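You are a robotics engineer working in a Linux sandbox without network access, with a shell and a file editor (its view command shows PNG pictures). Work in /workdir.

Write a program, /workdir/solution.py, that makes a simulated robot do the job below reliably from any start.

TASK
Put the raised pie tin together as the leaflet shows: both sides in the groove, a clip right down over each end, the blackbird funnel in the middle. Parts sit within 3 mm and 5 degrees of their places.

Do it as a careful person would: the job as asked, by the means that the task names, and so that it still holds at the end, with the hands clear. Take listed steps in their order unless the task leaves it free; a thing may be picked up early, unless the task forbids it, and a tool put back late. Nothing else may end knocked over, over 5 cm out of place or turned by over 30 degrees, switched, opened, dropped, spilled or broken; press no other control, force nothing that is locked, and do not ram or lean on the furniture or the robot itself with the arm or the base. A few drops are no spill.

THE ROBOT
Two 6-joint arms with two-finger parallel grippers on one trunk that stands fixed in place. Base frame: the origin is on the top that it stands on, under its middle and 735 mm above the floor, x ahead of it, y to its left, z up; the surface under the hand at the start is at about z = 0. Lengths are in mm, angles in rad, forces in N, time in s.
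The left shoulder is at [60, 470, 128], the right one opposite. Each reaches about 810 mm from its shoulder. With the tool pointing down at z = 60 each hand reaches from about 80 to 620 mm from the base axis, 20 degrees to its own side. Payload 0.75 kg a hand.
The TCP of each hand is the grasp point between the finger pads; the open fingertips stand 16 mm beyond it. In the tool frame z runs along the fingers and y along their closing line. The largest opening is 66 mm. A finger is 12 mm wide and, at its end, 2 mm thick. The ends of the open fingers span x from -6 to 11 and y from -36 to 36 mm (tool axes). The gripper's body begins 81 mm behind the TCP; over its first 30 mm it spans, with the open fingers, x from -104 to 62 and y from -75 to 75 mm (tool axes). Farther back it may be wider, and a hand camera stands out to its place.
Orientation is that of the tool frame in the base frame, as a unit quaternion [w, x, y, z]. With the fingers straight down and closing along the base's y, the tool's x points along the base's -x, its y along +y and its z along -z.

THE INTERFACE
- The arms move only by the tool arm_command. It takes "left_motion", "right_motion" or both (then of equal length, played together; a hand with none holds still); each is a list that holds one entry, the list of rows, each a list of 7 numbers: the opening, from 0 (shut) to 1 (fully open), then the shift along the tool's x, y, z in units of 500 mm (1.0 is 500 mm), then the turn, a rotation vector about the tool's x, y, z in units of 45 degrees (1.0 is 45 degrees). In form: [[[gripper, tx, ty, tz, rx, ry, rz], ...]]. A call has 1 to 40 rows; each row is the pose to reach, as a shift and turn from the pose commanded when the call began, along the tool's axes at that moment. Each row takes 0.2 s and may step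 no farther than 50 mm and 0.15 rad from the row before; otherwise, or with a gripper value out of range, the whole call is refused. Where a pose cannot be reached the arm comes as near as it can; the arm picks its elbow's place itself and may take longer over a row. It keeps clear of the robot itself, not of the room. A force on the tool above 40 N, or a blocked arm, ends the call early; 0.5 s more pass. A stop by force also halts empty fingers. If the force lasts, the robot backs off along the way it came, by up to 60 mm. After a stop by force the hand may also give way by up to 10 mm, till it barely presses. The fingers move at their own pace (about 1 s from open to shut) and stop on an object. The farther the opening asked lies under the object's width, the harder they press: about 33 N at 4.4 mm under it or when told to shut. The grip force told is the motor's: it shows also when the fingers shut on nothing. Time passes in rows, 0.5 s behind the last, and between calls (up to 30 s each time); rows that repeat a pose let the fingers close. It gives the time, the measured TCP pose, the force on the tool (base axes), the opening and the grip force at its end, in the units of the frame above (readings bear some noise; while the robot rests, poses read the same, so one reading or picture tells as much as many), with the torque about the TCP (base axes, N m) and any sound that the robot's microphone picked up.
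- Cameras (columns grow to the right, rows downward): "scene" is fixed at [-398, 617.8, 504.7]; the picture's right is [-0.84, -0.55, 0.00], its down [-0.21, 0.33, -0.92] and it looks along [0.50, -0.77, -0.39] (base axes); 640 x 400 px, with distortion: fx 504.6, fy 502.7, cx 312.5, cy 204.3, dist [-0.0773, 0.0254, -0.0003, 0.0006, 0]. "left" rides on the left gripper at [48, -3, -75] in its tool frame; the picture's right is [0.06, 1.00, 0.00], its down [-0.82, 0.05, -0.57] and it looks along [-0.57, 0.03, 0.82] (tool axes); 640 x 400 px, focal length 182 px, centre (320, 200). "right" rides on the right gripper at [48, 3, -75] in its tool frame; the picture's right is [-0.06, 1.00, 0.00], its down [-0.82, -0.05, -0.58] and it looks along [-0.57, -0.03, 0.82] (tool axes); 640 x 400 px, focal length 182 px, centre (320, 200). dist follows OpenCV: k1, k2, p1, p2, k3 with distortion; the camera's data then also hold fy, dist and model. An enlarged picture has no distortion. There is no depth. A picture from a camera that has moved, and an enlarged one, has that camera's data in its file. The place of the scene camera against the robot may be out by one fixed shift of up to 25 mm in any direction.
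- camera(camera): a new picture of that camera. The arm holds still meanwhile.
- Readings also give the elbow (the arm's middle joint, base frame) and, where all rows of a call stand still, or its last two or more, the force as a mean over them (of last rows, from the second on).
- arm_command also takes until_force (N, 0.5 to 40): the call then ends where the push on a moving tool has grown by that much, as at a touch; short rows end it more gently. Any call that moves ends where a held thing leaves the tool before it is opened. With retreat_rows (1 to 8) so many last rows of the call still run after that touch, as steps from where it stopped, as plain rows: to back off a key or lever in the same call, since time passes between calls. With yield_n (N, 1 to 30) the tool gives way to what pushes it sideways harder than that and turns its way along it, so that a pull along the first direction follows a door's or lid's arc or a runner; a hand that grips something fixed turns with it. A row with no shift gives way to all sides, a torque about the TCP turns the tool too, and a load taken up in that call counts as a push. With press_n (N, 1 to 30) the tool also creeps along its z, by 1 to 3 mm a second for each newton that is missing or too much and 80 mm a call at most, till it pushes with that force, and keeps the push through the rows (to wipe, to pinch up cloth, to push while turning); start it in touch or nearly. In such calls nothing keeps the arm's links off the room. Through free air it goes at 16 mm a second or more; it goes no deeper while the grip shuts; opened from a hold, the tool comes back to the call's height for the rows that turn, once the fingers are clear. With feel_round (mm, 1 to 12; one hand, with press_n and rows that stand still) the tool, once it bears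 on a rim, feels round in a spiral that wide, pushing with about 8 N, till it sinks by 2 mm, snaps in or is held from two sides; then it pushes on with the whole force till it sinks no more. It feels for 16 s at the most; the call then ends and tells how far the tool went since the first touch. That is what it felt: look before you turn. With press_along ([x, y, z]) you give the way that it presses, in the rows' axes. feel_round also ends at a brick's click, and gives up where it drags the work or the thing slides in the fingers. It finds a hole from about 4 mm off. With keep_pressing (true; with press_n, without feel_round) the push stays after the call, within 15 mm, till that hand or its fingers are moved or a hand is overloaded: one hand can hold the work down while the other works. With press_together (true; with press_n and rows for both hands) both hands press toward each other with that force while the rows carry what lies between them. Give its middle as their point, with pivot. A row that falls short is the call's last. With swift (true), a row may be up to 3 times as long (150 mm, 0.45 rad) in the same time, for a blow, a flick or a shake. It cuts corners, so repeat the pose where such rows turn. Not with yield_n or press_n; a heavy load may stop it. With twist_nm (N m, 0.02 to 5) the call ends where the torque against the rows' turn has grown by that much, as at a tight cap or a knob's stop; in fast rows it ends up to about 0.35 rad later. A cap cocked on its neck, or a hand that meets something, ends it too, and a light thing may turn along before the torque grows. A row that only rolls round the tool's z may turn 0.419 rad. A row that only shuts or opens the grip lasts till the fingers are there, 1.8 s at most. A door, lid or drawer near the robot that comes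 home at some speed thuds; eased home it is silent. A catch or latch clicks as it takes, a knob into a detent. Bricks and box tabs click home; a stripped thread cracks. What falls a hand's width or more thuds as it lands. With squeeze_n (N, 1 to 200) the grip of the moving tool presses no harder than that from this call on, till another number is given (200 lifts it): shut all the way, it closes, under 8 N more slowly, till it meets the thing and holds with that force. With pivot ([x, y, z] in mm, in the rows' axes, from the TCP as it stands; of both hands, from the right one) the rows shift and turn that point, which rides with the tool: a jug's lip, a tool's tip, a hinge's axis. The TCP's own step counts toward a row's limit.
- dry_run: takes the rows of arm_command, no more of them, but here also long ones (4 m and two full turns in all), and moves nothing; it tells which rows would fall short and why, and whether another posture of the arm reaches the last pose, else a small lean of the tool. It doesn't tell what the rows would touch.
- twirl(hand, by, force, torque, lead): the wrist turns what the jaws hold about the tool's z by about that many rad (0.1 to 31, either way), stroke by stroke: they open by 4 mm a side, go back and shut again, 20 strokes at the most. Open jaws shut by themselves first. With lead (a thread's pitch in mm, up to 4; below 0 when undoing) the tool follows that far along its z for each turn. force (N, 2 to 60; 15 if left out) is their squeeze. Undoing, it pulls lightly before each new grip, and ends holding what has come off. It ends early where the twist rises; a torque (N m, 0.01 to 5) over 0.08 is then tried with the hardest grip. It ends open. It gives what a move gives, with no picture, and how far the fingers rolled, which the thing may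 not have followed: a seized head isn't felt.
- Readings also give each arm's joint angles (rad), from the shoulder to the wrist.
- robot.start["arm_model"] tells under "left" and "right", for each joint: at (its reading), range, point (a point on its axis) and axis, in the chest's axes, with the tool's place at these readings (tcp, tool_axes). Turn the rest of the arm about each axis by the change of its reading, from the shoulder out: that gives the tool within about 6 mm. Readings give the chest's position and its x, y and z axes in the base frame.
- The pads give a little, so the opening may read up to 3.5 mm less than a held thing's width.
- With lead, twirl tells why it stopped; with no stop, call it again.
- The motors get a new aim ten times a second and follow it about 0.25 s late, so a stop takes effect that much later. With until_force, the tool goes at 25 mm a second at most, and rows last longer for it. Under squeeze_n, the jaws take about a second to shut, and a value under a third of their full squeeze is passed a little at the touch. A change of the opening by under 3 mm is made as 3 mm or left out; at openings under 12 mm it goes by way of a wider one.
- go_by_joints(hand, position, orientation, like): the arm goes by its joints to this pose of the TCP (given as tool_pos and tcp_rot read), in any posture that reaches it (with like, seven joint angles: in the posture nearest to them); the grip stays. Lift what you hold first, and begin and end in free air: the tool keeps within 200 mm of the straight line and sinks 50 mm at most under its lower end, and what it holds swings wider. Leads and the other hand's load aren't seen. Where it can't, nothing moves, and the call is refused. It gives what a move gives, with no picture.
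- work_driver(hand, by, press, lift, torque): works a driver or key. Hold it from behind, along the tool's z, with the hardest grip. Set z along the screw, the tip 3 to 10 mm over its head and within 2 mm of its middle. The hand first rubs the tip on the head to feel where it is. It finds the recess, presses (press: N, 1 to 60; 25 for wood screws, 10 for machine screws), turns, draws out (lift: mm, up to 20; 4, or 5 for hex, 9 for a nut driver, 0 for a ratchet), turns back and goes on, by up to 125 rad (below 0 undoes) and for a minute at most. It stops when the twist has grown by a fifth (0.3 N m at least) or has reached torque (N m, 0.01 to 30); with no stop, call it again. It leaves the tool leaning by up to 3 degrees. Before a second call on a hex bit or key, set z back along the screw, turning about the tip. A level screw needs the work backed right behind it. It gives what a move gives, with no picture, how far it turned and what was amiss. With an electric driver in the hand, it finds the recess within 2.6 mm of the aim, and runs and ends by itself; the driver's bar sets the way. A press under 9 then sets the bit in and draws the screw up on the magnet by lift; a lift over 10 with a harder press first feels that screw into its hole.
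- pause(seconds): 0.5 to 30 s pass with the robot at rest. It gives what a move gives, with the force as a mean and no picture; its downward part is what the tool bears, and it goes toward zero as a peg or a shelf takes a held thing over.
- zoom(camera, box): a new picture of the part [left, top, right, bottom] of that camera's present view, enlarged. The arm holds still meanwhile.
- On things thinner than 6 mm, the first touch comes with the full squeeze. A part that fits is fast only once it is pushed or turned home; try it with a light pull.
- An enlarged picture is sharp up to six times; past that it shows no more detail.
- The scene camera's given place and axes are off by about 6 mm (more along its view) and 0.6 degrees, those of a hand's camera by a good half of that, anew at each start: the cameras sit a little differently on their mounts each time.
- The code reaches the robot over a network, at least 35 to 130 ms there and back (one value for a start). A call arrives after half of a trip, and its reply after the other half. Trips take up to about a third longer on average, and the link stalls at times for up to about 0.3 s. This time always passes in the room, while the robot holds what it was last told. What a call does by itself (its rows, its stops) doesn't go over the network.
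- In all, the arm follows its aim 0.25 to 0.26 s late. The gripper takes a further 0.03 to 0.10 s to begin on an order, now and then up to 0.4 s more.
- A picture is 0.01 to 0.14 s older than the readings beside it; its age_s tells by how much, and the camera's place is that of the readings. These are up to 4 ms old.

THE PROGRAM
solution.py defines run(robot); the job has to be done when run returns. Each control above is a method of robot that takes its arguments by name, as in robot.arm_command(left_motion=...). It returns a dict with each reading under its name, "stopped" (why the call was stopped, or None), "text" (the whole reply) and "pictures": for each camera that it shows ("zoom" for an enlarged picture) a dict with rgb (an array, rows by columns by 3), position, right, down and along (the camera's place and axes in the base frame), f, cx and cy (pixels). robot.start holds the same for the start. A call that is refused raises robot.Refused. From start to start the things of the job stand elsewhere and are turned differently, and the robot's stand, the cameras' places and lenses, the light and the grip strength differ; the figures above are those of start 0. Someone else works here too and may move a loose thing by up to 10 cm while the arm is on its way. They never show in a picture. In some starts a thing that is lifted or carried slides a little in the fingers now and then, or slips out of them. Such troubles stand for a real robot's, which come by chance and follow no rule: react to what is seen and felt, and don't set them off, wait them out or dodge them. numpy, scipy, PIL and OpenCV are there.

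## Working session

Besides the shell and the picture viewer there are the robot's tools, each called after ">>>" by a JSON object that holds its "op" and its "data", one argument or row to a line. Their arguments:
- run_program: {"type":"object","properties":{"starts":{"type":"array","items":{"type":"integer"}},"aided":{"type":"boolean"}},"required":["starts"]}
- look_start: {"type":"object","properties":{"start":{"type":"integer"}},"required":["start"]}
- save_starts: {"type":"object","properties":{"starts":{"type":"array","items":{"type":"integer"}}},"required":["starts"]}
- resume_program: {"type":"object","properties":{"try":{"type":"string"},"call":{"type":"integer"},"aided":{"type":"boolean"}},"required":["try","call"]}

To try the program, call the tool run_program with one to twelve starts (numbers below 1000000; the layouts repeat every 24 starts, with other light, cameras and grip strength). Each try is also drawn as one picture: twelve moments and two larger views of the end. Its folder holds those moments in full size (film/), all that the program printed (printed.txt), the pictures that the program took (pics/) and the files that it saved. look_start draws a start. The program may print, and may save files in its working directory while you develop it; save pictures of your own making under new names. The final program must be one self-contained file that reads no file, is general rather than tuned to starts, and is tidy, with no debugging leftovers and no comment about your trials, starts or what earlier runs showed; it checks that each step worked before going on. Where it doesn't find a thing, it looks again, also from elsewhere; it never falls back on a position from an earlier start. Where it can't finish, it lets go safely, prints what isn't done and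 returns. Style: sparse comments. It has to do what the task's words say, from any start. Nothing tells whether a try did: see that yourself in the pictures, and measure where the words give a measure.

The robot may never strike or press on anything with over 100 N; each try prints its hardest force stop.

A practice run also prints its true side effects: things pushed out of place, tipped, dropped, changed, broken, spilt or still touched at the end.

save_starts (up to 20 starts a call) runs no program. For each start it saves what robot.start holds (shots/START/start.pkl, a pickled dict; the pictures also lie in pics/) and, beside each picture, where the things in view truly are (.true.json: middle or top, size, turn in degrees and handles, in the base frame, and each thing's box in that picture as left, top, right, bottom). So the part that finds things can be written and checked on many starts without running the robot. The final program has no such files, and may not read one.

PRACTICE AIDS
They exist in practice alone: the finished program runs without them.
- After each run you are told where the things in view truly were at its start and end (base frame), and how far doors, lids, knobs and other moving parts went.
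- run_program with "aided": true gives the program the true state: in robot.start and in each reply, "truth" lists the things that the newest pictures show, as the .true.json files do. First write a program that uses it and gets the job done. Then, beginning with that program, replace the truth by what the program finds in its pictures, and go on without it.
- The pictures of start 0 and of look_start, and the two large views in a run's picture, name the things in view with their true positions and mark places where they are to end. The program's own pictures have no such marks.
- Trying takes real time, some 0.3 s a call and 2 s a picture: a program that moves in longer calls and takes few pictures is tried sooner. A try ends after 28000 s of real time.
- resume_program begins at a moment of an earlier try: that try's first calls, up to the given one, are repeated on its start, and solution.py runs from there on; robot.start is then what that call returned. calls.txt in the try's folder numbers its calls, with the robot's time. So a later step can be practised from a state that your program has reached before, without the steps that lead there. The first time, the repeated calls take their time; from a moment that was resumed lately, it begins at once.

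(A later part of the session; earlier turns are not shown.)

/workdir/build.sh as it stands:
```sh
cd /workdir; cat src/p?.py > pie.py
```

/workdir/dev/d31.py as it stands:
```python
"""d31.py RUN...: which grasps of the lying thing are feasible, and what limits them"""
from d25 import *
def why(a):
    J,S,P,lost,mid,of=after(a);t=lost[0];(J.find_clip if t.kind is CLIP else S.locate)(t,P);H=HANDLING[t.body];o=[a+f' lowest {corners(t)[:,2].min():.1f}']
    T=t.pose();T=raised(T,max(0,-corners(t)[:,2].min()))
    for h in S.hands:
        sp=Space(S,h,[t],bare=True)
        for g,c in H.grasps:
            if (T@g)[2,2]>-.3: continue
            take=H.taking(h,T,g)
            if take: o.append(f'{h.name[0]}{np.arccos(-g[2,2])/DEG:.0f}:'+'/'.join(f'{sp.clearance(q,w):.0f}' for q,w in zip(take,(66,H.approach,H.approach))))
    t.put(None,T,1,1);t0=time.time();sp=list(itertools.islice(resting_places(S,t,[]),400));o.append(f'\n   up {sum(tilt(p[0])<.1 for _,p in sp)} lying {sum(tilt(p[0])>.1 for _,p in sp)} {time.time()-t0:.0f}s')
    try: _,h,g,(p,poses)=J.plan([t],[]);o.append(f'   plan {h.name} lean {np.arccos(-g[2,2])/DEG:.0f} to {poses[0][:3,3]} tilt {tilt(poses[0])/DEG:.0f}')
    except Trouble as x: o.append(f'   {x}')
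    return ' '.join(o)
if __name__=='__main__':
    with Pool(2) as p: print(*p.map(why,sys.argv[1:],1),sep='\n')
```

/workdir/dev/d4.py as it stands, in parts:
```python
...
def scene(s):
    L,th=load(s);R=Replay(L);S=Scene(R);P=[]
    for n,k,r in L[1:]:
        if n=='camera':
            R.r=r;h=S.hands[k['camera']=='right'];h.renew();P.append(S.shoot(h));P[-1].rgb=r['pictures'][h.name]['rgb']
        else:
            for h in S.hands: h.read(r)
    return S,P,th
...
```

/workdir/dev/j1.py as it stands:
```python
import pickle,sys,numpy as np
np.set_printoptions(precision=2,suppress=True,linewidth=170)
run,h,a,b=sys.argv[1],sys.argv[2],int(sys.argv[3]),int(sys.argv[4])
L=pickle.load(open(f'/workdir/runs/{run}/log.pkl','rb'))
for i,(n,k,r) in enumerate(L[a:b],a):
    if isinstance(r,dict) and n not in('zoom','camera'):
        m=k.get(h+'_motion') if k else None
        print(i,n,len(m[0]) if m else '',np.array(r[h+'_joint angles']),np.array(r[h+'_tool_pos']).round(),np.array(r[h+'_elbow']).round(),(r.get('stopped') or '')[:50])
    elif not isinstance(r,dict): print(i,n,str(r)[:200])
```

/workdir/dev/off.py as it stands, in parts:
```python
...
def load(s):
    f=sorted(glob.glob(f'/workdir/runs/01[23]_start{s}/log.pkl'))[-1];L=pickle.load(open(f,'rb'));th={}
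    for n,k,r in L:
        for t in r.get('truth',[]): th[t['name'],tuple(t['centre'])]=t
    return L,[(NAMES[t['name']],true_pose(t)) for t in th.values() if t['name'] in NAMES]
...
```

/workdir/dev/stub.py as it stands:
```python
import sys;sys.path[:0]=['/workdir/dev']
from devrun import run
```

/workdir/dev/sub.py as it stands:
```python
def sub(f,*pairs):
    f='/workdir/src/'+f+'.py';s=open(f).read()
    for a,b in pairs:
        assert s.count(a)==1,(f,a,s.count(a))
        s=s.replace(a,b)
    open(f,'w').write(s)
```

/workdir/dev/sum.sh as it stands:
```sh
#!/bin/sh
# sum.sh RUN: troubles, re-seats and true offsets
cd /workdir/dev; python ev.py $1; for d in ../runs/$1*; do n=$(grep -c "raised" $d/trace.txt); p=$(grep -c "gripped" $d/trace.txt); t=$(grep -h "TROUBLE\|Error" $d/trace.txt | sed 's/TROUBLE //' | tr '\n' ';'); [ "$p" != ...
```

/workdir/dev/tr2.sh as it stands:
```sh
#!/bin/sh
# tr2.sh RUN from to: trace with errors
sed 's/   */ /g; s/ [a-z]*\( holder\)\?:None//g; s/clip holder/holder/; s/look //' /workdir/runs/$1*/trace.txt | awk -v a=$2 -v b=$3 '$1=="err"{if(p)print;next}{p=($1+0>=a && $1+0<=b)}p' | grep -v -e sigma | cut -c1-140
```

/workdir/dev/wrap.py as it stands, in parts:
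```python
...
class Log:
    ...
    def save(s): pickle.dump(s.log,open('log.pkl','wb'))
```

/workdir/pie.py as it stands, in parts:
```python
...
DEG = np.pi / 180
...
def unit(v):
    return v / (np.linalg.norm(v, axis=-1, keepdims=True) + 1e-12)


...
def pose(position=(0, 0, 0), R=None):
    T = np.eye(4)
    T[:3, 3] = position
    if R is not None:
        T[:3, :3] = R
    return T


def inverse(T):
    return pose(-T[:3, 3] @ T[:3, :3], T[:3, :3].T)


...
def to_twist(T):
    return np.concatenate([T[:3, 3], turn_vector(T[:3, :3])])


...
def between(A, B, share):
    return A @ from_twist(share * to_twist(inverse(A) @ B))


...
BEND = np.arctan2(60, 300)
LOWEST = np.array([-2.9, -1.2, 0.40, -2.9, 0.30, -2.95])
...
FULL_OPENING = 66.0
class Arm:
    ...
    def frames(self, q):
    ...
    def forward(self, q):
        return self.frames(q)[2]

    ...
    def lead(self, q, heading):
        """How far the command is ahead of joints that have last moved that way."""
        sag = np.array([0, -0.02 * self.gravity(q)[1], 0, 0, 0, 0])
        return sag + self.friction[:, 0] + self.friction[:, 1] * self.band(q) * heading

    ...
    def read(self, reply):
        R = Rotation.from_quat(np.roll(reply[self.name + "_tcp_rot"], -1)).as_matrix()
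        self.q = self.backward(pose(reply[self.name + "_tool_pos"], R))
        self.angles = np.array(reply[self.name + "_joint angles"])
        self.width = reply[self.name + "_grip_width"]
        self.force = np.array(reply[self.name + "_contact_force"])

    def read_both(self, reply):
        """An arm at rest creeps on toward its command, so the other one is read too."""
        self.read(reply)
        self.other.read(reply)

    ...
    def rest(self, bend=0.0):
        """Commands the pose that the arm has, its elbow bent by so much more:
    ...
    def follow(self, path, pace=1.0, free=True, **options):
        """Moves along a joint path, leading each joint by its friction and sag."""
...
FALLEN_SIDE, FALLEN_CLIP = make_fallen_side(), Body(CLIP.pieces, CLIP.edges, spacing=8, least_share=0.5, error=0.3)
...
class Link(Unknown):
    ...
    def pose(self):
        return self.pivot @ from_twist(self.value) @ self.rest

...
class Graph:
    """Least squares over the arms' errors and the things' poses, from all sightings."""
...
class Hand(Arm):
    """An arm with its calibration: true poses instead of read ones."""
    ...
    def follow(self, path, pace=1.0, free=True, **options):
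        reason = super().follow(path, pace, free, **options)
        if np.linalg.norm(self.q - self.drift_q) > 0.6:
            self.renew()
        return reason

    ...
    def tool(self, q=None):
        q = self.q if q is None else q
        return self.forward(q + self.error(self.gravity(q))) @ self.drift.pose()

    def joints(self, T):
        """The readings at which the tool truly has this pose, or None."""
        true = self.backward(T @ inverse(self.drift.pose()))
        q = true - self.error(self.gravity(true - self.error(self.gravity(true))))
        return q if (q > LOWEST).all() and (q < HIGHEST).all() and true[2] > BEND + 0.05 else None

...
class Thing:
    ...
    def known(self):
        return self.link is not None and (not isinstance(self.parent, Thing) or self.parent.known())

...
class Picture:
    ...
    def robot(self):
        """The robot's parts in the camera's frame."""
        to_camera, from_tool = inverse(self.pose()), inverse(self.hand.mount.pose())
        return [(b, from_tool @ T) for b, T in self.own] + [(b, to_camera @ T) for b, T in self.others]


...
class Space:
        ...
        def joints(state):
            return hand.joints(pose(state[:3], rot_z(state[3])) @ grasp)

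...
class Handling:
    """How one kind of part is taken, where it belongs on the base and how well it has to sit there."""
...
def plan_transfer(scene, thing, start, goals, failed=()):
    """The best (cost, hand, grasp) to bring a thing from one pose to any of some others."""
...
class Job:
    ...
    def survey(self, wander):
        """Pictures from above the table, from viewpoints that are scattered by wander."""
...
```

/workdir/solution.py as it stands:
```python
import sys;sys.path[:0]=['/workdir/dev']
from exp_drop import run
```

```bash
cd /workdir/dev && sh tr2.sh 033_start222 200 9999 | grep -v -e "down \[" | grep -e searched -e TROUBLE -e "drop" -e "err clip.*t[89]" | cut -c1-150 | head -16; timeout 500 python d31.py 033_start222:233 2>&1 | tail -3 | cut -c1-900
```

```text
214 searched [-696. 608.] 8 [('clip', False)] cl1/58s0 cl1/41s0 cl1/49s0 cl0/47s0 cl9/78s1 cl6/79s0
228 searched [-696. 608.] 7 [('clip', True)] cl20/61s1 cl27/41s2 cl25/52s2 cl30/66s1 cl13/49s2 cl17/37s5
233 TROUBLE the clip isn't where it was
249 searched [-696. 608.] 8 [('clip', False)] cl6/26s1 cl8/51s1 cl47/118s4 cl11/43s2 cl6/42s1 cl8/44s1
265 searched [-696. 608.] 8 [('clip', True)] cl17/111s1 cl37/42s1 cl53/92s2 cl41/79s2 cl53/95s2 cl53/95s2
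326 TROUBLE no hand can move the clip
326 TROUBLE no hand can move the clip
326 TROUBLE no hand can move the clip
326 TROUBLE no hand can move the clip
326 TROUBLE no hand can move the clip
326 TROUBLE no hand can move the clip
326 TROUBLE no hand can move the clip
326 TROUBLE no hand can move the clip
326 TROUBLE no hand can move the clip
033_start222:233 lowest 1.9 r110:30/-29/-19 r90:-19/-33/-20 r70:-12/-51/-24 r70:-13/-49/-25 r90:-13/-34/-21 r110:30/-30/-20 
   up 178 lying 112 108s    no hand can move the clip
```

```bash
cd /workdir/runs/033_start222 && ls film | tr '\n' ' '; python -c "
from PIL import Image
im=Image.open('film.png');print(im.size)
w,h=im.size;im.crop((0,int(h*.55),w,h)).resize((1200,int(1200*h*.45/w))).save('/tmp/m.png')"
```

```text
00_0s.png 01_30s.png 02_72s.png 03_103s.png 04_130s.png 05_166s.png 06_226s.png 07_288s.png 08_359s.png 09_457s.png 10_594s.png 11_716s.png (1280, 1000)
```

View /tmp/m.png

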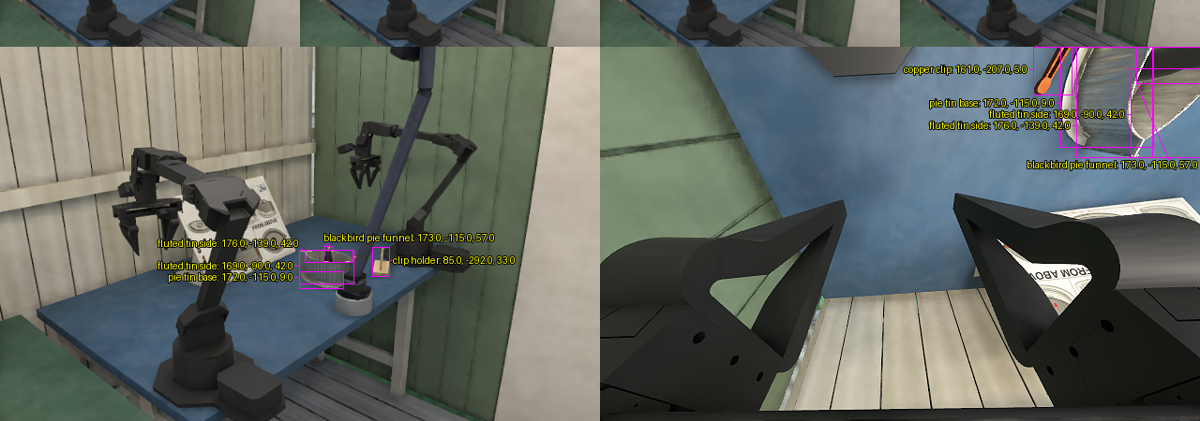

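```bash
cd /workdir/dev && python - <<'EOF'
from sub import sub
sub('p7',
('''    FALLEN_CLIP: Handling([((0, 0, 60), yaw, 0) for yaw in (0, 90, 180, 270)], (40, 48, 56, 70, 90, 110),
                          lift=40, openings=(28, 26), widths=(6, 18), bite=(3, 0, 14.5), margin=-1.5),''',
'''    FALLEN_CLIP: Handling([((0, 0, z), yaw, (60 - z) / 10) for z in (10, 35, 60) for yaw in (0, 90, 180, 270)],
                          (40, 48, 56, 70, 90, 110), lift=40, openings=(28, 26), widths=(6, 18),
                          bite=(3, 0, 14.5), margin=-1.5),'''),
('''        yield from ((None, [T]) for T in spots if not goals or plan_transfer(scene, thing, T, goals)[0] < 9)
''','''        good = (T for T in spots if not goals or plan_transfer(scene, thing, T, goals)[0] < 9)
        yield from ((None, [T]) for T in itertools.islice(good, 40))
'''))
EOF
cd .. && sh build.sh && cd dev; timeout 550 python d31.py 033_start222:233 026_start210 2>&1 | tail -4 | cut -c1-900
```

```text
033_start222:233 lowest 1.9 r90:29/-7/-3 r70:-48/-22/-14 r70:-49/-22/-8 r90:30/-8/-3 r110:30/-3/4 r110:30/-10/-8 r90:5/-22/-9 r70:-27/-40/-25 r70:-35/-35/-23 r90:11/-23/-9 r110:30/-11/-8 r110:30/-29/-19 r90:-19/-33/-20 r70:-12/-51/-24 r70:-13/-49/-25 r90:-13/-34/-21 r110:30/-30/-20 
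   up 40 lying 40 69s    no hand can move the clip
026_start210 lowest -3.3 r40:30/3/8 r48:30/6/8 r56:30/6/8 r70:30/7/8 r90:30/5/5 r110:30/-10/1 r110:30/-11/1 r90:30/5/5 r70:30/7/7 r56:30/7/7 r48:30/0/8 r40:30/-21/8 r40:30/-0/29 r48:30/3/29 r56:30/3/28 r70:30/4/27 r90:30/5/22 r110:30/5/12 r110:30/-0/12 r90:30/5/21 r70:30/4/27 r56:30/3/28 r48:30/-3/28 r40:30/-25/15 r40:30/-4/30 r48:30/-1/30 r56:30/-1/30 r70:30/0/30 r90:30/2/30 r110:30/1/24 r110:30/-6/24 r90:30/2/30 r70:30/0/30 r56:30/-0/30 r48:30/-7/30 r40:30/-28/12 
   up 40 lying 40 63s    plan right lean 56 to [ 181.9 -251.8    0. ] tilt 0
```

```bash
cd /workdir && cp dev/stub.py solution.py
```

```text
(no output)
```

>>> {"op": "run_program", "data": {
  "starts": [426,434,435,436,437,438,439,440,441,442,443,444],
  "aided": true
}}

```text
start 426: the program ran to its end; ended at 38 s after 55 calls; force stops 0; side effects: none; picture: runs/034_start426/film.png
truly, at the start (base frame, mm): pie tin base middle [189.0, -15.0, 9.0], turned -102.0 degrees; fluted tin side middle [275.0, 274.0, 38.0], turned -106.0 degrees; fluted tin side middle [260.0, -335.0, 38.0], turned 110.0 degrees; copper clip middle [43.0, -165.0, 50.0], turned -77.0 degrees; copper clip middle [57.0, -224.0, 50.0], turned -77.0 degrees; blackbird pie funnel middle [96.0, 243.0, 46.0], turned -141.0 degrees; leaflet middle [500.0, 66.0, 133.0], turned -102.0 degrees
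truly, at the end (base frame, mm): pie tin base middle [189.0, -15.0, 9.0], turned -102.0 degrees; fluted tin side middle [275.0, 274.0, 38.0], turned -106.0 degrees; fluted tin side middle [260.0, -335.0, 38.0], turned 110.0 degrees; copper clip middle [43.0, -165.0, 50.0], turned -77.0 degrees; copper clip middle [57.0, -224.0, 50.0], turned -77.0 degrees; blackbird pie funnel middle [96.0, 243.0, 46.0], turned -141.0 degrees; leaflet middle [500.0, 66.0, 133.0], turned -102.0 degrees; clip holder middle [50.0, -194.0, 33.0], turned -77.0 degrees
the funnel: row 1 steps farther than a row can; nothing moved
the funnel: row 1 steps farther than a row can; nothing moved
the funnel: row 1 steps farther than a row can; nothing moved
the funnel: row 1 steps farther than a row can; nothing moved
the funnel: row 1 steps farther than a row can; nothing moved
the funnel: row 1 steps farther than a row can; nothing moved
the funnel: row 1 steps farther than a row can; nothing moved
the funnel: row 1 steps farther than a row can; nothing moved
the funnel: row 1 steps farther than a row can; nothing moved
Not done: the funnel, the first side, the second side, the first clip, the second clip
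clearing the hands: row 1 steps farther than a row can; nothing moved
clearing the hands: row 1 steps farther than a row can; nothing moved
clearing the hands: row 1 steps farther than a row can; nothing moved
clearing the hands: row 1 steps farther than a row can; nothing moved
clearing the hands: row 1 steps farther than a row can; nothing moved
clearing the hands: row 1 steps farther than a row can; nothing moved
clearing the hands: row 1 steps farther than a row can; nothing moved
clearing the hands: row 1 steps farther than a row can; nothing moved
clearing the hands: row 1 steps farther than a row can; nothing moved
Not done: the hands aren't clear

start 434: the program ran to its end; ended at 666 s after 340 calls; force stops 0; side effects: none; picture: runs/034_start434/film.png
truly, at the start (base frame, mm): pie tin base middle [252.0, -57.0, 9.0], turned -27.0 degrees; fluted tin side middle [182.0, 149.0, 38.0], turned -6.0 degrees; fluted tin side middle [255.0, -292.0, 38.0], turned 35.0 degrees; copper clip middle [46.0, -173.0, 50.0], turned -119.0 degrees; blackbird pie funnel middle [47.0, 225.0, 46.0], turned 107.0 degrees; leaflet middle [517.0, -13.0, 133.0], turned -84.0 degrees; clip holder middle [60.0, -147.0, 33.0], turned -119.0 degrees
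truly, at the end (base frame, mm): pie tin base middle [254.0, -54.0, 9.0], turned -25.0 degrees; fluted tin side middle [265.0, -31.0, 42.0], turned -25.0 degrees; fluted tin side middle [243.0, -76.0, 42.0], turned 155.0 degrees; copper clip middle [173.0, -15.0, 63.0], turned 155.0 degrees; copper clip middle [336.0, -92.0, 63.0], turned -25.0 degrees; blackbird pie funnel middle [255.0, -54.0, 57.0], turned -28.0 degrees; clip holder middle [61.0, -147.0, 33.0], turned -119.0 degrees

start 435: the program ran to its end; ended at 594 s after 286 calls; force stops 0; side effects: none; picture: runs/034_start435/film.png
truly, at the start (base frame, mm): pie tin base middle [143.0, 24.0, 9.0], turned -88.0 degrees; fluted tin side middle [242.0, 297.0, 38.0], turned -70.0 degrees; fluted tin side middle [233.0, -200.0, 38.0], turned -76.0 degrees; copper clip middle [75.0, -181.0, 50.0], turned -114.0 degrees; blackbird pie funnel middle [34.0, 84.0, 46.0], turned -105.0 degrees; clip holder middle [63.0, -209.0, 33.0], turned -114.0 degrees
truly, at the end (base frame, mm): pie tin base middle [143.0, 24.0, 9.0], turned -88.0 degrees; fluted tin side middle [118.0, 23.0, 42.0], turned 92.0 degrees; fluted tin side middle [168.0, 25.0, 42.0], turned -88.0 degrees; copper clip middle [147.0, -66.0, 63.0], turned -89.0 degrees; copper clip middle [140.0, 114.0, 63.0], turned 92.0 degrees; blackbird pie funnel middle [144.0, 24.0, 57.0], turned -88.0 degrees; clip holder middle [62.0, -209.0, 33.0], turned -115.0 degrees

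start 436: the program ran to its end; ended at 847 s after 392 calls; force stops 0; side effects: none; picture: runs/034_start436/film.png
truly, at the start (base frame, mm): pie tin base middle [201.0, 31.0, 9.0], turned -145.0 degrees; fluted tin side middle [85.0, 340.0, 38.0], turned 7.0 degrees; fluted tin side middle [310.0, -195.0, 38.0], turned 32.0 degrees; copper clip middle [83.0, -237.0, 50.0], turned -94.0 degrees; blackbird pie funnel middle [95.0, 200.0, 46.0], turned -108.0 degrees; leaflet middle [499.0, 123.0, 133.0], turned -82.0 degrees; clip holder middle [86.0, -207.0, 33.0], turned -94.0 degrees
truly, at the end (base frame, mm): pie tin base middle [202.0, 30.0, 9.0], turned -144.0 degrees; fluted tin side middle [216.0, 10.0, 42.0], turned -145.0 degrees; fluted tin side middle [188.0, 50.0, 42.0], turned 35.0 degrees; copper clip middle [130.0, -21.0, 63.0], turned 36.0 degrees; copper clip middle [274.0, 81.0, 63.0], turned 35.0 degrees; blackbird pie funnel middle [202.0, 29.0, 57.0], turned 35.0 degrees; clip holder middle [85.0, -207.0, 33.0], turned -94.0 degrees; leaflet middle [499.0, 123.0, 133.0], turned -82.0 degrees
the second side: the side slipped out

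start 437: the program ran to its end; ended at 497 s after 240 calls; force stops 0; side effects: rp clip1 is still touched; picture: runs/034_start437/film.png
truly, at the start (base frame, mm): pie tin base middle [192.0, 84.0, 9.0], turned -30.0 degrees; fluted tin side middle [199.0, 319.0, 38.0], turned 51.0 degrees; fluted tin side middle [195.0, -313.0, 38.0], turned -74.0 degrees; copper clip middle [76.0, -208.0, 50.0], turned -106.0 degrees; blackbird pie funnel middle [13.0, 192.0, 46.0], turned 51.0 degrees; clip holder middle [67.0, -237.0, 33.0], turned -106.0 degrees; leaflet middle [506.0, 55.0, 133.0], turned -93.0 degrees
truly, at the end (base frame, mm): pie tin base middle [192.0, 83.0, 9.0], turned -30.0 degrees; fluted tin side middle [204.0, 105.0, 42.0], turned -29.0 degrees; fluted tin side middle [180.0, 61.0, 42.0], turned 151.0 degrees; copper clip middle [75.0, -208.0, 113.0], turned -106.0 degrees; copper clip middle [270.0, 39.0, 63.0], turned 150.0 degrees; clip holder middle [67.0, -237.0, 33.0], turned -106.0 degrees
ValueError: setting an array element with a sequence. The requested array has an inhomogeneous shape after 1 dimensions. The detected shape was (52,) + inhomogeneous part.

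start 438: the program ran to its end; ended at 720 s after 349 calls; force stops 0; side effects: none; picture: runs/034_start438/film.png
truly, at the start (base frame, mm): pie tin base middle [172.0, -115.0, 9.0], turned 10.0 degrees; fluted tin side middle [233.0, 135.0, 38.0], turned 36.0 degrees; fluted tin side middle [296.0, -346.0, 38.0], turned -90.0 degrees; copper clip middle [72.0, -264.0, 50.0], turned -63.0 degrees; copper clip middle [99.0, -318.0, 50.0], turned -63.0 degrees; blackbird pie funnel middle [106.0, 7.0, 46.0], turned -55.0 degrees; clip holder middle [86.0, -291.0, 33.0], turned -63.0 degrees
truly, at the end (base frame, mm): pie tin base middle [172.0, -115.0, 9.0], turned 10.0 degrees; fluted tin side middle [167.0, -90.0, 42.0], turned 11.0 degrees; fluted tin side middle [176.0, -139.0, 42.0], turned -169.0 degrees; copper clip middle [83.0, -132.0, 63.0], turned 11.0 degrees; copper clip middle [261.0, -98.0, 63.0], turned 11.0 degrees; blackbird pie funnel middle [172.0, -114.0, 57.0], turned 11.0 degrees; clip holder middle [87.0, -291.0, 33.0], turned -63.0 degrees
the second side: can't make out the side

start 439: the program ran to its end; ended at 682 s after 332 calls; force stops 0; side effects: none; picture: runs/034_start439/film.png
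truly, at the start (base frame, mm): pie tin base middle [156.0, 22.0, 9.0], turned 77.0 degrees; fluted tin side middle [301.0, 399.0, 38.0], turned -146.0 degrees; fluted tin side middle [242.0, -248.0, 38.0], turned 112.0 degrees; copper clip middle [89.0, -143.0, 50.0], turned -89.0 degrees; copper clip middle [90.0, -203.0, 50.0], turned -89.0 degrees; blackbird pie funnel middle [18.0, 110.0, 46.0], turned 149.0 degrees
truly, at the end (base frame, mm): pie tin base middle [156.0, 22.0, 9.0], turned 77.0 degrees; fluted tin side middle [132.0, 27.0, 42.0], turned 77.0 degrees; fluted tin side middle [181.0, 16.0, 42.0], turned -103.0 degrees; copper clip middle [177.0, 110.0, 63.0], turned -103.0 degrees; copper clip middle [137.0, -65.0, 63.0], turned -102.0 degrees; blackbird pie funnel middle [156.0, 22.0, 57.0], turned -104.0 degrees; clip holder middle [90.0, -173.0, 33.0], turned -89.0 degrees
the second clip: the clip slipped out

start 440: the program ran to its end; ended at 588 s after 291 calls; force stops 0; side effects: none; picture: runs/034_start440/film.png
truly, at the start (base frame, mm): pie tin base middle [174.0, -47.0, 9.0], turned -174.0 degrees; fluted tin side middle [178.0, -282.0, 38.0], turned 88.0 degrees; fluted tin side middle [105.0, 301.0, 38.0], turned -165.0 degrees; copper clip middle [228.0, 116.0, 50.0], turned 102.0 degrees; copper clip middle [216.0, 175.0, 50.0], turned 102.0 degrees; blackbird pie funnel middle [317.0, -231.0, 46.0], turned -104.0 degrees; clip holder middle [222.0, 146.0, 33.0], turned 102.0 degrees
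truly, at the end (base frame, mm): pie tin base middle [174.0, -47.0, 9.0], turned -174.0 degrees; fluted tin side middle [176.0, -72.0, 42.0], turned -174.0 degrees; fluted tin side middle [172.0, -23.0, 42.0], turned 6.0 degrees; copper clip middle [85.0, -56.0, 63.0], turned -174.0 degrees; copper clip middle [262.0, -38.0, 63.0], turned 6.0 degrees; blackbird pie funnel middle [175.0, -47.0, 57.0], turned 5.0 degrees; clip holder middle [223.0, 146.0, 33.0], turned 102.0 degrees

start 441: the program ran to its end; ended at 611 s after 312 calls; force stops 0; side effects: none; picture: runs/034_start441/film.png
truly, at the start (base frame, mm): pie tin base middle [228.0, -79.0, 9.0], turned 162.0 degrees; fluted tin side middle [138.0, 211.0, 38.0], turned -93.0 degrees; fluted tin side middle [316.0, -317.0, 38.0], turned 113.0 degrees; copper clip middle [66.0, -236.0, 50.0], turned -124.0 degrees; copper clip middle [32.0, -286.0, 50.0], turned -124.0 degrees; blackbird pie funnel middle [90.0, 73.0, 46.0], turned 0.0 degrees; clip holder middle [49.0, -261.0, 33.0], turned -124.0 degrees
truly, at the end (base frame, mm): pie tin base middle [229.0, -77.0, 9.0], turned 162.0 degrees; fluted tin side middle [236.0, -53.0, 42.0], turned -18.0 degrees; fluted tin side middle [222.0, -101.0, 42.0], turned 162.0 degrees; copper clip middle [143.0, -50.0, 63.0], turned 162.0 degrees; copper clip middle [315.0, -104.0, 63.0], turned -18.0 degrees; blackbird pie funnel middle [229.0, -77.0, 57.0], turned -17.0 degrees; clip holder middle [50.0, -262.0, 33.0], turned -124.0 degrees
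the first side: the side isn't where it was

start 442: the program ran to its end; ended at 701 s after 335 calls; force stops 0; side effects: none; picture: runs/034_start442/film.png
truly, at the start (base frame, mm): pie tin base middle [219.0, 49.0, 9.0], turned 73.0 degrees; fluted tin side middle [354.0, 312.0, 38.0], turned -13.0 degrees; fluted tin side middle [288.0, -298.0, 38.0], turned 74.0 degrees; copper clip middle [154.0, -188.0, 50.0], turned -83.0 degrees; copper clip middle [161.0, -247.0, 50.0], turned -83.0 degrees; blackbird pie funnel middle [205.0, 233.0, 46.0], turned 141.0 degrees; leaflet middle [477.0, -13.0, 133.0], turned -93.0 degrees; clip holder middle [157.0, -217.0, 33.0], turned -83.0 degrees
truly, at the end (base frame, mm): pie tin base middle [220.0, 48.0, 9.0], turned 73.0 degrees; fluted tin side middle [244.0, 40.0, 42.0], turned -108.0 degrees; fluted tin side middle [197.0, 56.0, 42.0], turned 72.0 degrees; copper clip middle [193.0, -39.0, 63.0], turned -107.0 degrees; copper clip middle [248.0, 133.0, 63.0], turned 73.0 degrees; blackbird pie funnel middle [221.0, 47.0, 57.0], turned 72.0 degrees; clip holder middle [157.0, -218.0, 33.0], turned -83.0 degrees

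start 443: the program ran to its end; ended at 622 s after 308 calls; force stops 0; side effects: none; picture: runs/034_start443/film.png
truly, at the start (base frame, mm): pie tin base middle [209.0, -28.0, 9.0], turned -56.0 degrees; fluted tin side middle [179.0, 253.0, 38.0], turned 175.0 degrees; fluted tin side middle [290.0, -343.0, 38.0], turned 3.0 degrees; copper clip middle [109.0, -201.0, 50.0], turned -66.0 degrees; copper clip middle [134.0, -256.0, 50.0], turned -66.0 degrees; blackbird pie funnel middle [36.0, 151.0, 46.0], turned -105.0 degrees; clip holder middle [122.0, -228.0, 33.0], turned -66.0 degrees; leaflet middle [471.0, -62.0, 133.0], turned -91.0 degrees
truly, at the end (base frame, mm): pie tin base middle [209.0, -29.0, 9.0], turned -56.0 degrees; fluted tin side middle [230.0, -15.0, 42.0], turned -56.0 degrees; fluted tin side middle [189.0, -43.0, 42.0], turned 124.0 degrees; copper clip middle [159.0, 46.0, 63.0], turned -56.0 degrees; copper clip middle [259.0, -104.0, 63.0], turned 123.0 degrees; blackbird pie funnel middle [209.0, -30.0, 57.0], turned -53.0 degrees; clip holder middle [120.0, -229.0, 33.0], turned -65.0 degrees
the first side: the side hangs too low

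start 444: the program ran to its end; ended at 574 s after 272 calls; force stops 0; side effects: none; picture: runs/034_start444/film.png
truly, at the start (base frame, mm): pie tin base middle [181.0, 20.0, 9.0], turned -81.0 degrees; fluted tin side middle [143.0, 312.0, 38.0], turned 64.0 degrees; fluted tin side middle [270.0, -203.0, 38.0], turned -175.0 degrees; copper clip middle [31.0, -119.0, 50.0], turned -90.0 degrees; copper clip middle [31.0, -179.0, 50.0], turned -90.0 degrees; blackbird pie funnel middle [13.0, 228.0, 46.0], turned 2.0 degrees; leaflet middle [439.0, 144.0, 133.0], turned -96.0 degrees; clip holder middle [31.0, -149.0, 33.0], turned -90.0 degrees
truly, at the end (base frame, mm): pie tin base middle [181.0, 20.0, 9.0], turned -81.0 degrees; fluted tin side middle [205.0, 24.0, 42.0], turned -81.0 degrees; fluted tin side middle [156.0, 16.0, 42.0], turned 99.0 degrees; copper clip middle [166.0, 109.0, 63.0], turned -79.0 degrees; copper clip middle [196.0, -69.0, 63.0], turned -79.0 degrees; blackbird pie funnel middle [180.0, 19.0, 57.0], turned 99.0 degrees; leaflet middle [439.0, 144.0, 133.0], turned -96.0 degrees; clip holder middle [32.0, -149.0, 33.0], turned -91.0 degrees
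```

```bash
cd /workdir/dev && tail -22 ../runs/034_start437/trace.txt | cut -c1-150; python - <<'EOF'
import pickle,re
L=pickle.load(open('/workdir/runs/034_start426/log.pkl','rb'))
for n,k,r in L[1:4]: print(n,str(k)[:300],str(r)[:400] if not isinstance(r,dict) else '')
EOF
head -5 ../runs/034_start426/calls.txt | cut -c1-400
```

```text
  File "/workdir/pie.py", line 1955, in fit
    self.deliver(hand)
    ~~~~~~~~~~~~^^^^^^
  File "/workdir/pie.py", line 1781, in deliver
    self.insert(hand, parent, place)
    ~~~~~~~~~~~^^^^^^^^^^^^^^^^^^^^^
  File "/workdir/pie.py", line 1824, in insert
    self.travel(hand, self.tool_for(hand, parent, handling.staging(place)))
    ~~~~~~~~~~~^^^^^^^^^^^^^^^^^^^^^^^^^^^^^^^^^^^^^^^^^^^^^^^^^^^^^^^^^^^^
  File "/workdir/pie.py", line 1538, in travel
    for leg in np.array_split(path, 1 + len(path) // 5):
               ~~~~~~~~~~~~~~^^^^^^^^^^^^^^^^^^^^^^^^^^
    sary = _nx.swapaxes(ary, axis, 0)
    return _wrapfunc(a, 'swapaxes', axis1, axis2)
    return _wrapit(obj, method, *args, **kwds)
    conv = _array_converter(obj)
ValueError: setting an array element with a sequence. The requested array has an inhomogeneous shape after 1 dimensions. The detected shape was (52,) 
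240 real 767 cpu 66 {'arm_command': (164, 584), 'camera': (20, 17), 'zoom': (44, 32), 'pause': (6, 12), 'go_by_joints': (6, 8)}
pause {'seconds': 0.5} 
go_by_joints {'hand': 'left', 'position': [254.53503203055956, 56.45853439304181, 231.2933367508075], 'orientation': [0.003903003327670521, 0.004102365965303041, 0.9999561613246528, -0.007457384754435466], 'like': [1.131, 0.33895121469373435, 0.0, 1.098, 0.0, 1.6878197723076764, 1.122]} 
pause {'seconds': 0.5} 
1 1.1 s pause
2 2.9 s go_by_joints
3 4.0 s pause
4 4.8 s go_by_joints
5 6.0 s pause
```

```bash
cd /workdir/dev && python j1.py 034_start426 left 0 8 | cut -c1-150; python - <<'EOF'
import pickle,re
L=pickle.load(open('/workdir/runs/034_start426/log.pkl','rb'))
for n,k,r in L[2:5:2]: print(k['position'],re.sub(r'\n(left_|right_|chest|time).*','',r['text'])[:600])
EOF
cat wrap.py | head -40
```

```text
0 start  [1.13 0.92 0.   0.15 0.   2.09 1.12] [288. -14. 207.] [177. 222. 263.] 
1 pause  [1.13 0.92 0.   0.15 0.   2.09 1.12] [288. -14. 207.] [177. 222. 263.] 
2 go_by_joints  [1.13 0.94 0.   0.04 0.   2.21 1.12] [280.   3. 227.] [178. 219. 258.] 
3 pause  [1.13 0.94 0.   0.04 0.   2.21 1.12] [280.   3. 227.] [178. 219. 258.] 
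4 go_by_joints  [1.13 0.94 0.   0.04 0.   2.21 1.12] [280.   3. 227.] [178. 219. 258.] 
5 pause  [1.13 0.94 0.   0.04 0.   2.21 1.12] [280.   3. 227.] [178. 219. 258.] 
6 go_by_joints  [1.13 0.94 0.   0.04 0.   2.21 1.12] [280.   3. 228.] [178. 219. 258.] 
7 pause  [1.13 0.94 0.   0.03 0.   2.21 1.12] [280.   3. 228.] [178. 220. 258.] 
[254.53503203055956, 56.45853439304181, 231.2933367508075] time_s: 2.9
[248.28060299317002, 69.98017856598855, 242.68362007338555] time_s: 4.8
import pickle,sys,time
class Log:
    def __init__(s,r): s._r=r;s.start=r.start;s.Refused=r.Refused;s.log=[('start',{},dict(r.start))];s.n=0;s.t={}
    def __getattr__(s,name):
        f=getattr(s._r,name)
        def g(**k):
            t=time.time();r=f(**k);s.n+=1;s.t[name]=s.t.get(name,[])+[time.time()-t];s.log.append((name,k,dict(r)));return r
        return g
    def save(s): pickle.dump(s.log,open('log.pkl','wb'))
```

```bash
cd /workdir && cat > solution.py <<'EOF'
import sys;sys.path[:0]=['/workdir']
from pie import *
def run(robot):
    h=Hand(robot,'left',Graph());h.other=Hand(robot,'right',Graph())
    def move(d,n):
        w=unit(h.frames(h.q)[1][3]-h.shoulder);A=h.aim;B=pose(d*w)@A
        aims=[between(A,B,(k+1)/n) for k in range(n)]+[B]*2
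        tw=[to_twist(inverse(A)@T) for T in aims]
        r=robot.arm_command(left_motion=[[[1,*(t[:3]/500),*(t[3:]/(45*DEG))] for t in tw]]);h.read(r);h.aim=B
        print(d,h.angles.round(3)[[1,3,5]],np.round(r['left_tool_pos']),r['stopped'],'reach' in r['text'])
    for d in (4,8,2,15):
        move(d,2);move(-d-1,2);move(-3,2);move(-20,4);move(24,6)
EOF
```

```text
(no output)
```

>>> {"op": "run_program", "data": {
  "starts": [426],
  "aided": true
}}

```text
start 426: the program ran to its end; ended at 31 s after 20 calls; force stops 0; side effects: none; picture: runs/035_start426/film.png
truly, at the start (base frame, mm): pie tin base middle [189.0, -15.0, 9.0], turned -102.0 degrees; fluted tin side middle [275.0, 274.0, 38.0], turned -106.0 degrees; fluted tin side middle [260.0, -335.0, 38.0], turned 110.0 degrees; copper clip middle [43.0, -165.0, 50.0], turned -77.0 degrees; copper clip middle [57.0, -224.0, 50.0], turned -77.0 degrees; blackbird pie funnel middle [96.0, 243.0, 46.0], turned -141.0 degrees; leaflet middle [500.0, 66.0, 133.0], turned -102.0 degrees
truly, at the end (base frame, mm): pie tin base middle [189.0, -15.0, 9.0], turned -102.0 degrees; fluted tin side middle [275.0, 274.0, 38.0], turned -106.0 degrees; fluted tin side middle [260.0, -335.0, 38.0], turned 110.0 degrees; copper clip middle [43.0, -165.0, 50.0], turned -77.0 degrees; copper clip middle [57.0, -224.0, 50.0], turned -77.0 degrees; blackbird pie funnel middle [96.0, 243.0, 46.0], turned -141.0 degrees; leaflet middle [500.0, 66.0, 133.0], turned -102.0 degrees; clip holder middle [50.0, -194.0, 33.0], turned -77.0 degrees
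4 [0.918 0.152 2.089] [287. -13. 207.] None True
-5 [0.97  0.037 2.155] [286. -10. 209.] None False
-3 [0.97  0.037 2.155] [286. -10. 209.] None False
-20 [0.972 0.035 2.175] [285.  -7. 208.] None False
24 [0.974 0.033 2.155] [286. -10. 208.] None False
8 [0.922 0.173 2.075] [288. -15. 200.] None True
-9 [0.969 0.037 2.162] [286.  -9. 210.] None False
-3 [0.969 0.037 2.162] [286.  -9. 210.] None False
-20 [0.969 0.035 2.162] [286.  -9. 210.] None False
24 [0.97  0.033 2.162] [286.  -9. 210.] None False
2 [0.97  0.033 2.162] [286.  -9. 210.] None False
-3 [0.97  0.033 2.162] [286.  -9. 210.] None False
-3 [0.97  0.031 2.162] [286.  -9. 210.] None False
-20 [0.972 0.031 2.162] [286.  -9. 210.] None False
24 [0.972 0.031 2.164] [286.  -9. 210.] None False
15 [0.923 0.168 2.075] [288. -15. 200.] None True
-16 [0.97  0.037 2.166] [285.  -8. 209.] None False
-3 [0.97  0.037 2.166] [285.  -8. 209.] None False
-20 [0.97  0.035 2.166] [285.  -8. 209.] None False
24 [0.972 0.033 2.168] [285.  -8. 209.] None False
```

```bash
cd /workdir/dev && python - <<'EOF'
import pickle,re,numpy as np
np.set_printoptions(precision=3,suppress=True,linewidth=170)
L=pickle.load(open('/workdir/runs/031_start426/log.pkl','rb'))
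for i in (1,3,4,6,7):
    n,k,r=L[i];print(i,n,r['time_s'],np.array(r['left_joint angles'])[[1,3,5]],re.sub(r'\n?(left_|right_|chest|time).*','',r['text'])[:200])
    if n=='arm_command': print((np.array(k['left_motion'][0])[:3,1:]*[500,500,500,45,45,45]).round(1).tolist())
    else: print(np.round(k['position'],1),k['like'])
print(L[0][2]['left_joint angles'])
EOF
```

```text
1 arm_command 5.7 [0.834 0.03  2.215] 
left joints allow a turn about the tool's z of: [0.0, 0.0]
stops so far: 1
stopped in row 23 (left hand): the arm was blocked; the commanded pose is now the measured one
[[-4.1, 5.3, -8.6, 0.5, -0.3, -0.1], [-8.8, 12.6, -15.5, 0.5, -0.6, -0.2], [-14.4, 24.1, -25.4, 0.6, -0.8, -0.2]]
3 go_by_joints 7.9 [0.803 0.124 2.162] 
stops so far: 1
[347.4  58.3 290.9] [0.969, 0.834, 0.0, 0.03, -0.019, 2.215, 0.951]
4 arm_command 8.9 [0.824 0.049 2.199] 
left hand out of reach, approached as far as the arm can: row 2 (row 2: joint 3, 5 at its end (1 is at the shoulder); short by 9.0 mm and 0.0 rad)
left joints allow a turn about the tool's z of: [4.0
[[-3.4, 1.9, -0.4, -0.0, -0.0, 0.1], [-3.8, 7.7, -5.0, -0.1, -0.0, 0.1], [-4.9, 18.0, -11.2, -0.4, -0.4, -0.1]]
6 go_by_joints 11.0 [0.784 0.164 2.136] 
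stops so far: 1
[348.8  57.8 292.4] [0.967, 0.824, 0.0, 0.049, -0.023, 2.199, 0.948]
7 arm_command 16.0 [-0.209  1.655  1.646] 
left joints allow a turn about the tool's z of: [3.84, -2.269]
stops so far: 1
[[-4.2, 1.3, 0.7, -0.1, 0.1, 0.1], [-5.0, 6.4, -4.0, -0.2, 0.1, 0.1], [-6.4, 15.3, -10.5, -0.5, -0.2, -0.1]]
[1.131, 0.916, 0.0, 0.155, 0.0, 2.086, 1.122]
```

```bash
cd /workdir/dev && python - <<'EOF'
from sub import sub
sub('p1',
('''    def rest(self, bend=0.0):
        """Commands the pose that the arm has, its elbow bent by so much more:
        that takes the load off it and makes the command known."""
        self.read_both(self.robot.pause(seconds=0.5))
        q, like = self.q + self.lead(self.q, 0) + bend * np.array([0, -0.6, 1, 0, -0.4, 0]), self.angles.copy()
        self.aim, like[1::2] = self.forward(q), q[[1, 2, 4]]
''','''    def rest(self):
        """Commands the pose that the arm has: that takes the load off it and makes the command known."""
        self.read_both(self.robot.pause(seconds=0.5))
        self.aim = self.forward(self.q + self.lead(self.q, 0))
'''),
('like=like.tolist()','like=self.angles'),
('self.angles = np.array(reply[self.name + "_joint angles"])','self.angles = list(reply[self.name + "_joint angles"])'),
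('''    def grip(self, opening):''','''    def unstretch(self):
        """An overstretched elbow would bend the wrong way, unless the wrist is at its stop meanwhile."""
        if self.angles[3] < BEND + 0.05:
            flexed = np.where(np.arange(6) == 4, WRIST_STOP, self.q)
            self.follow([flexed, flexed + [0, -0.2, 0.4, 0, 0, 0]], 0.5, free=False)

    def grip(self, opening):'''),
('''FULL_OPENING = 66.0''','''WRIST_STOP, FULL_OPENING = 2.2, 66.0'''))
sub('p8',
('''        if hand.angles[3] < LOWEST[2] - 0.05:  # a stretched elbow could bend the wrong way
            hand.rest(bend=1.1 - hand.q[2])
''','''        hand.unstretch()
'''))
EOF
cd .. && sh build.sh && cat > solution.py <<'EOF'
import sys;sys.path[:0]=['/workdir']
from pie import *
def run(robot):
    J=Job(robot);h=J.scene.hands[0]
    print(h.angles);h.unstretch();print(h.angles,h.tool()[:3,3].round())
    J.survey(0);print(h.angles)
EOF
```

```text
(no output)
```

>>> {"op": "run_program", "data": {
  "starts": [426,57],
  "aided": true
}}

```text
start 426: the program ran to its end; ended at 36 s after 17 calls; force stops 0; side effects: none; picture: runs/036_start426/film.png
truly, at the start (base frame, mm): pie tin base middle [189.0, -15.0, 9.0], turned -102.0 degrees; fluted tin side middle [275.0, 274.0, 38.0], turned -106.0 degrees; fluted tin side middle [260.0, -335.0, 38.0], turned 110.0 degrees; copper clip middle [43.0, -165.0, 50.0], turned -77.0 degrees; copper clip middle [57.0, -224.0, 50.0], turned -77.0 degrees; blackbird pie funnel middle [96.0, 243.0, 46.0], turned -141.0 degrees; leaflet middle [500.0, 66.0, 133.0], turned -102.0 degrees
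truly, at the end (base frame, mm): pie tin base middle [189.0, -15.0, 9.0], turned -102.0 degrees; fluted tin side middle [275.0, 274.0, 38.0], turned -106.0 degrees; fluted tin side middle [260.0, -335.0, 38.0], turned 110.0 degrees; copper clip middle [43.0, -165.0, 50.0], turned -77.0 degrees; copper clip middle [57.0, -224.0, 50.0], turned -77.0 degrees; blackbird pie funnel middle [96.0, 243.0, 46.0], turned -141.0 degrees; clip holder middle [50.0, -194.0, 33.0], turned -77.0 degrees; leaflet middle [500.0, 66.0, 133.0], turned -102.0 degrees
[1.131, 0.916, 0.0, 0.155, 0.0, 2.086, 1.122]
[1.131, 0.663, 0.0, 0.67, -0.002, 2.194, 1.122] [251.  65. 213.]
[0.712, -0.199, 0.0, 1.765, 0.3, 2.032, 0.613]

start 57: the program ran to its end; ended at 36 s after 17 calls; force stops 0; side effects: none; picture: runs/036_start57/film.png
truly, at the start (base frame, mm): pie tin base middle [228.0, -79.0, 9.0], turned 162.0 degrees; fluted tin side middle [138.0, 211.0, 38.0], turned -93.0 degrees; fluted tin side middle [316.0, -317.0, 38.0], turned 113.0 degrees; copper clip middle [66.0, -236.0, 50.0], turned -124.0 degrees; copper clip middle [32.0, -286.0, 50.0], turned -124.0 degrees; blackbird pie funnel middle [90.0, 73.0, 46.0], turned 0.0 degrees; leaflet middle [484.0, 36.0, 133.0], turned -93.0 degrees; clip holder middle [49.0, -261.0, 33.0], turned -124.0 degrees
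truly, at the end (base frame, mm): pie tin base middle [228.0, -79.0, 9.0], turned 162.0 degrees; fluted tin side middle [138.0, 211.0, 38.0], turned -93.0 degrees; fluted tin side middle [316.0, -317.0, 38.0], turned 113.0 degrees; copper clip middle [66.0, -236.0, 50.0], turned -124.0 degrees; copper clip middle [32.0, -286.0, 50.0], turned -124.0 degrees; blackbird pie funnel middle [90.0, 73.0, 46.0], turned 0.0 degrees; clip holder middle [49.0, -261.0, 33.0], turned -124.0 degrees; leaflet middle [484.0, 36.0, 133.0], turned -93.0 degrees
[1.131, 0.894, 0.0, 0.208, 0.0, 2.059, 1.124]
[1.131, 0.658, 0.0, 0.688, -0.002, 2.192, 1.124] [250.  67. 211.]
[0.717, -0.199, 0.0, 1.761, 0.305, 2.035, 0.621]
```

```bash
cd /workdir/dev && python - <<'EOF'
from sub import sub
sub('p7',('''                return [joints(state) for state in way[:-1]] + [goal]''','''                return [q for q in map(joints, way[:-1]) if q is not None] + [goal]'''))
EOF
cd .. && sh build.sh; sh dev/sum.sh 034 2>&1 | cut -c1-200 | tail -24
```

```text
426 
434 C+(0.4,0.2,0|0,0) C-(0.1,1.1,0|0,0) F(0.9,0.4,0|-3,0) S+(0.2,1.0,0|0,0) S-(-0.7,-0.1,0|0,0)
435 C+(0.1,0.9,0|-1,0) C-(-0.0,0.1,0|0,0) F(0.0,1.0,0|0,0) S+(-0.1,0.5,0|0,0) S-(0.1,-0.5,0|0,0)
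436 C+(-1.8,-1.1,0|0,0) C-(1.8,1.1,0|-1,0) F(0.6,0.8,0|-1,0) S+(0.4,-0.1,0|-1,0) S-(-0.4,0.1,0|-1,0)
437 C+(-0.5,0.9,0|0,0) F(-0.5,0.9,0|1,0) S+(-0.6,0.6,0|1,0) S-(0.6,-0.6,0|1,0)
438 C+(0.6,1.3,0|1,0) C-(-0.6,-1.3,0|1,0) F(0.2,1.0,0|1,0) S+(-0.6,1.0,0|1,0) S-(-0.2,0.2,0|1,0)
439 C+(0.5,-0.7,0|0,0) C-(1.0,-1.1,0|1,0) F(0.0,0.0,0|-1,0) S+(-0.5,0.0,0|0,0) S-(-0.2,-1.2,0|0,0)
440 C+(-0.5,-0.4,0|0,0) C-(1.5,0.2,0|0,1) F(-1.0,0.1,0|-1,0) S+(0.6,0.6,0|0,0) S-(-0.5,0.4,0|0,0)
441 C+(0.1,0.9,0|0,0) C-(-0.1,-0.9,0|0,0) F(0.0,0.0,0|1,0) S+(-0.8,0.5,0|0,0) S-(0.8,-0.5,0|0,0)
442 C+(-0.5,-1.9,0|0,0) C-(-1.1,0.4,0|0,0) F(-0.7,-1.2,0|-1,0) S+(0.9,-0.2,0|-1,0) S-(-0.6,-0.8,0|-1,0)
443 C+(0.1,-0.5,0|-1,0) C-(-0.1,0.5,0|0,0) F(0.8,-0.6,0|3,0) S+(0.1,0.7,0|0,0) S-(0.4,0.1,0|0,0)
444 C+(0.3,0.9,0|2,0) C-(-0.3,-0.9,0|2,0) F(0.8,-1.1,0|0,0) S+(-0.2,-0.2,0|0,0) S-(0.0,-0.8,0|0,0)
426: picks 0 reseats 0   2 row 1 steps farther than a row can; nothing moved;  4 row 1 steps farther than a row can; nothing moved;  6 row 1 steps farther than a row can; nothing moved;  8 row 1 steps
434: picks 6 reseats 1 
436: picks 7 reseats 1 135 the side slipped out;
437: picks 5 reseats 0 ValueError: setting an array element with a sequence. The requested array has an inhomogeneous shape after 1 dimensions. The detected shape was (52,) + inhomogeneous part.;
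438: picks 6 reseats 0 184 can't make out the side;
439: picks 6 reseats 0 230 the clip slipped out;
441: picks 5 reseats 0  74 the side isn't where it was;
442: picks 6 reseats 1 
443: picks 5 reseats 0  87 the side hangs too low;
```

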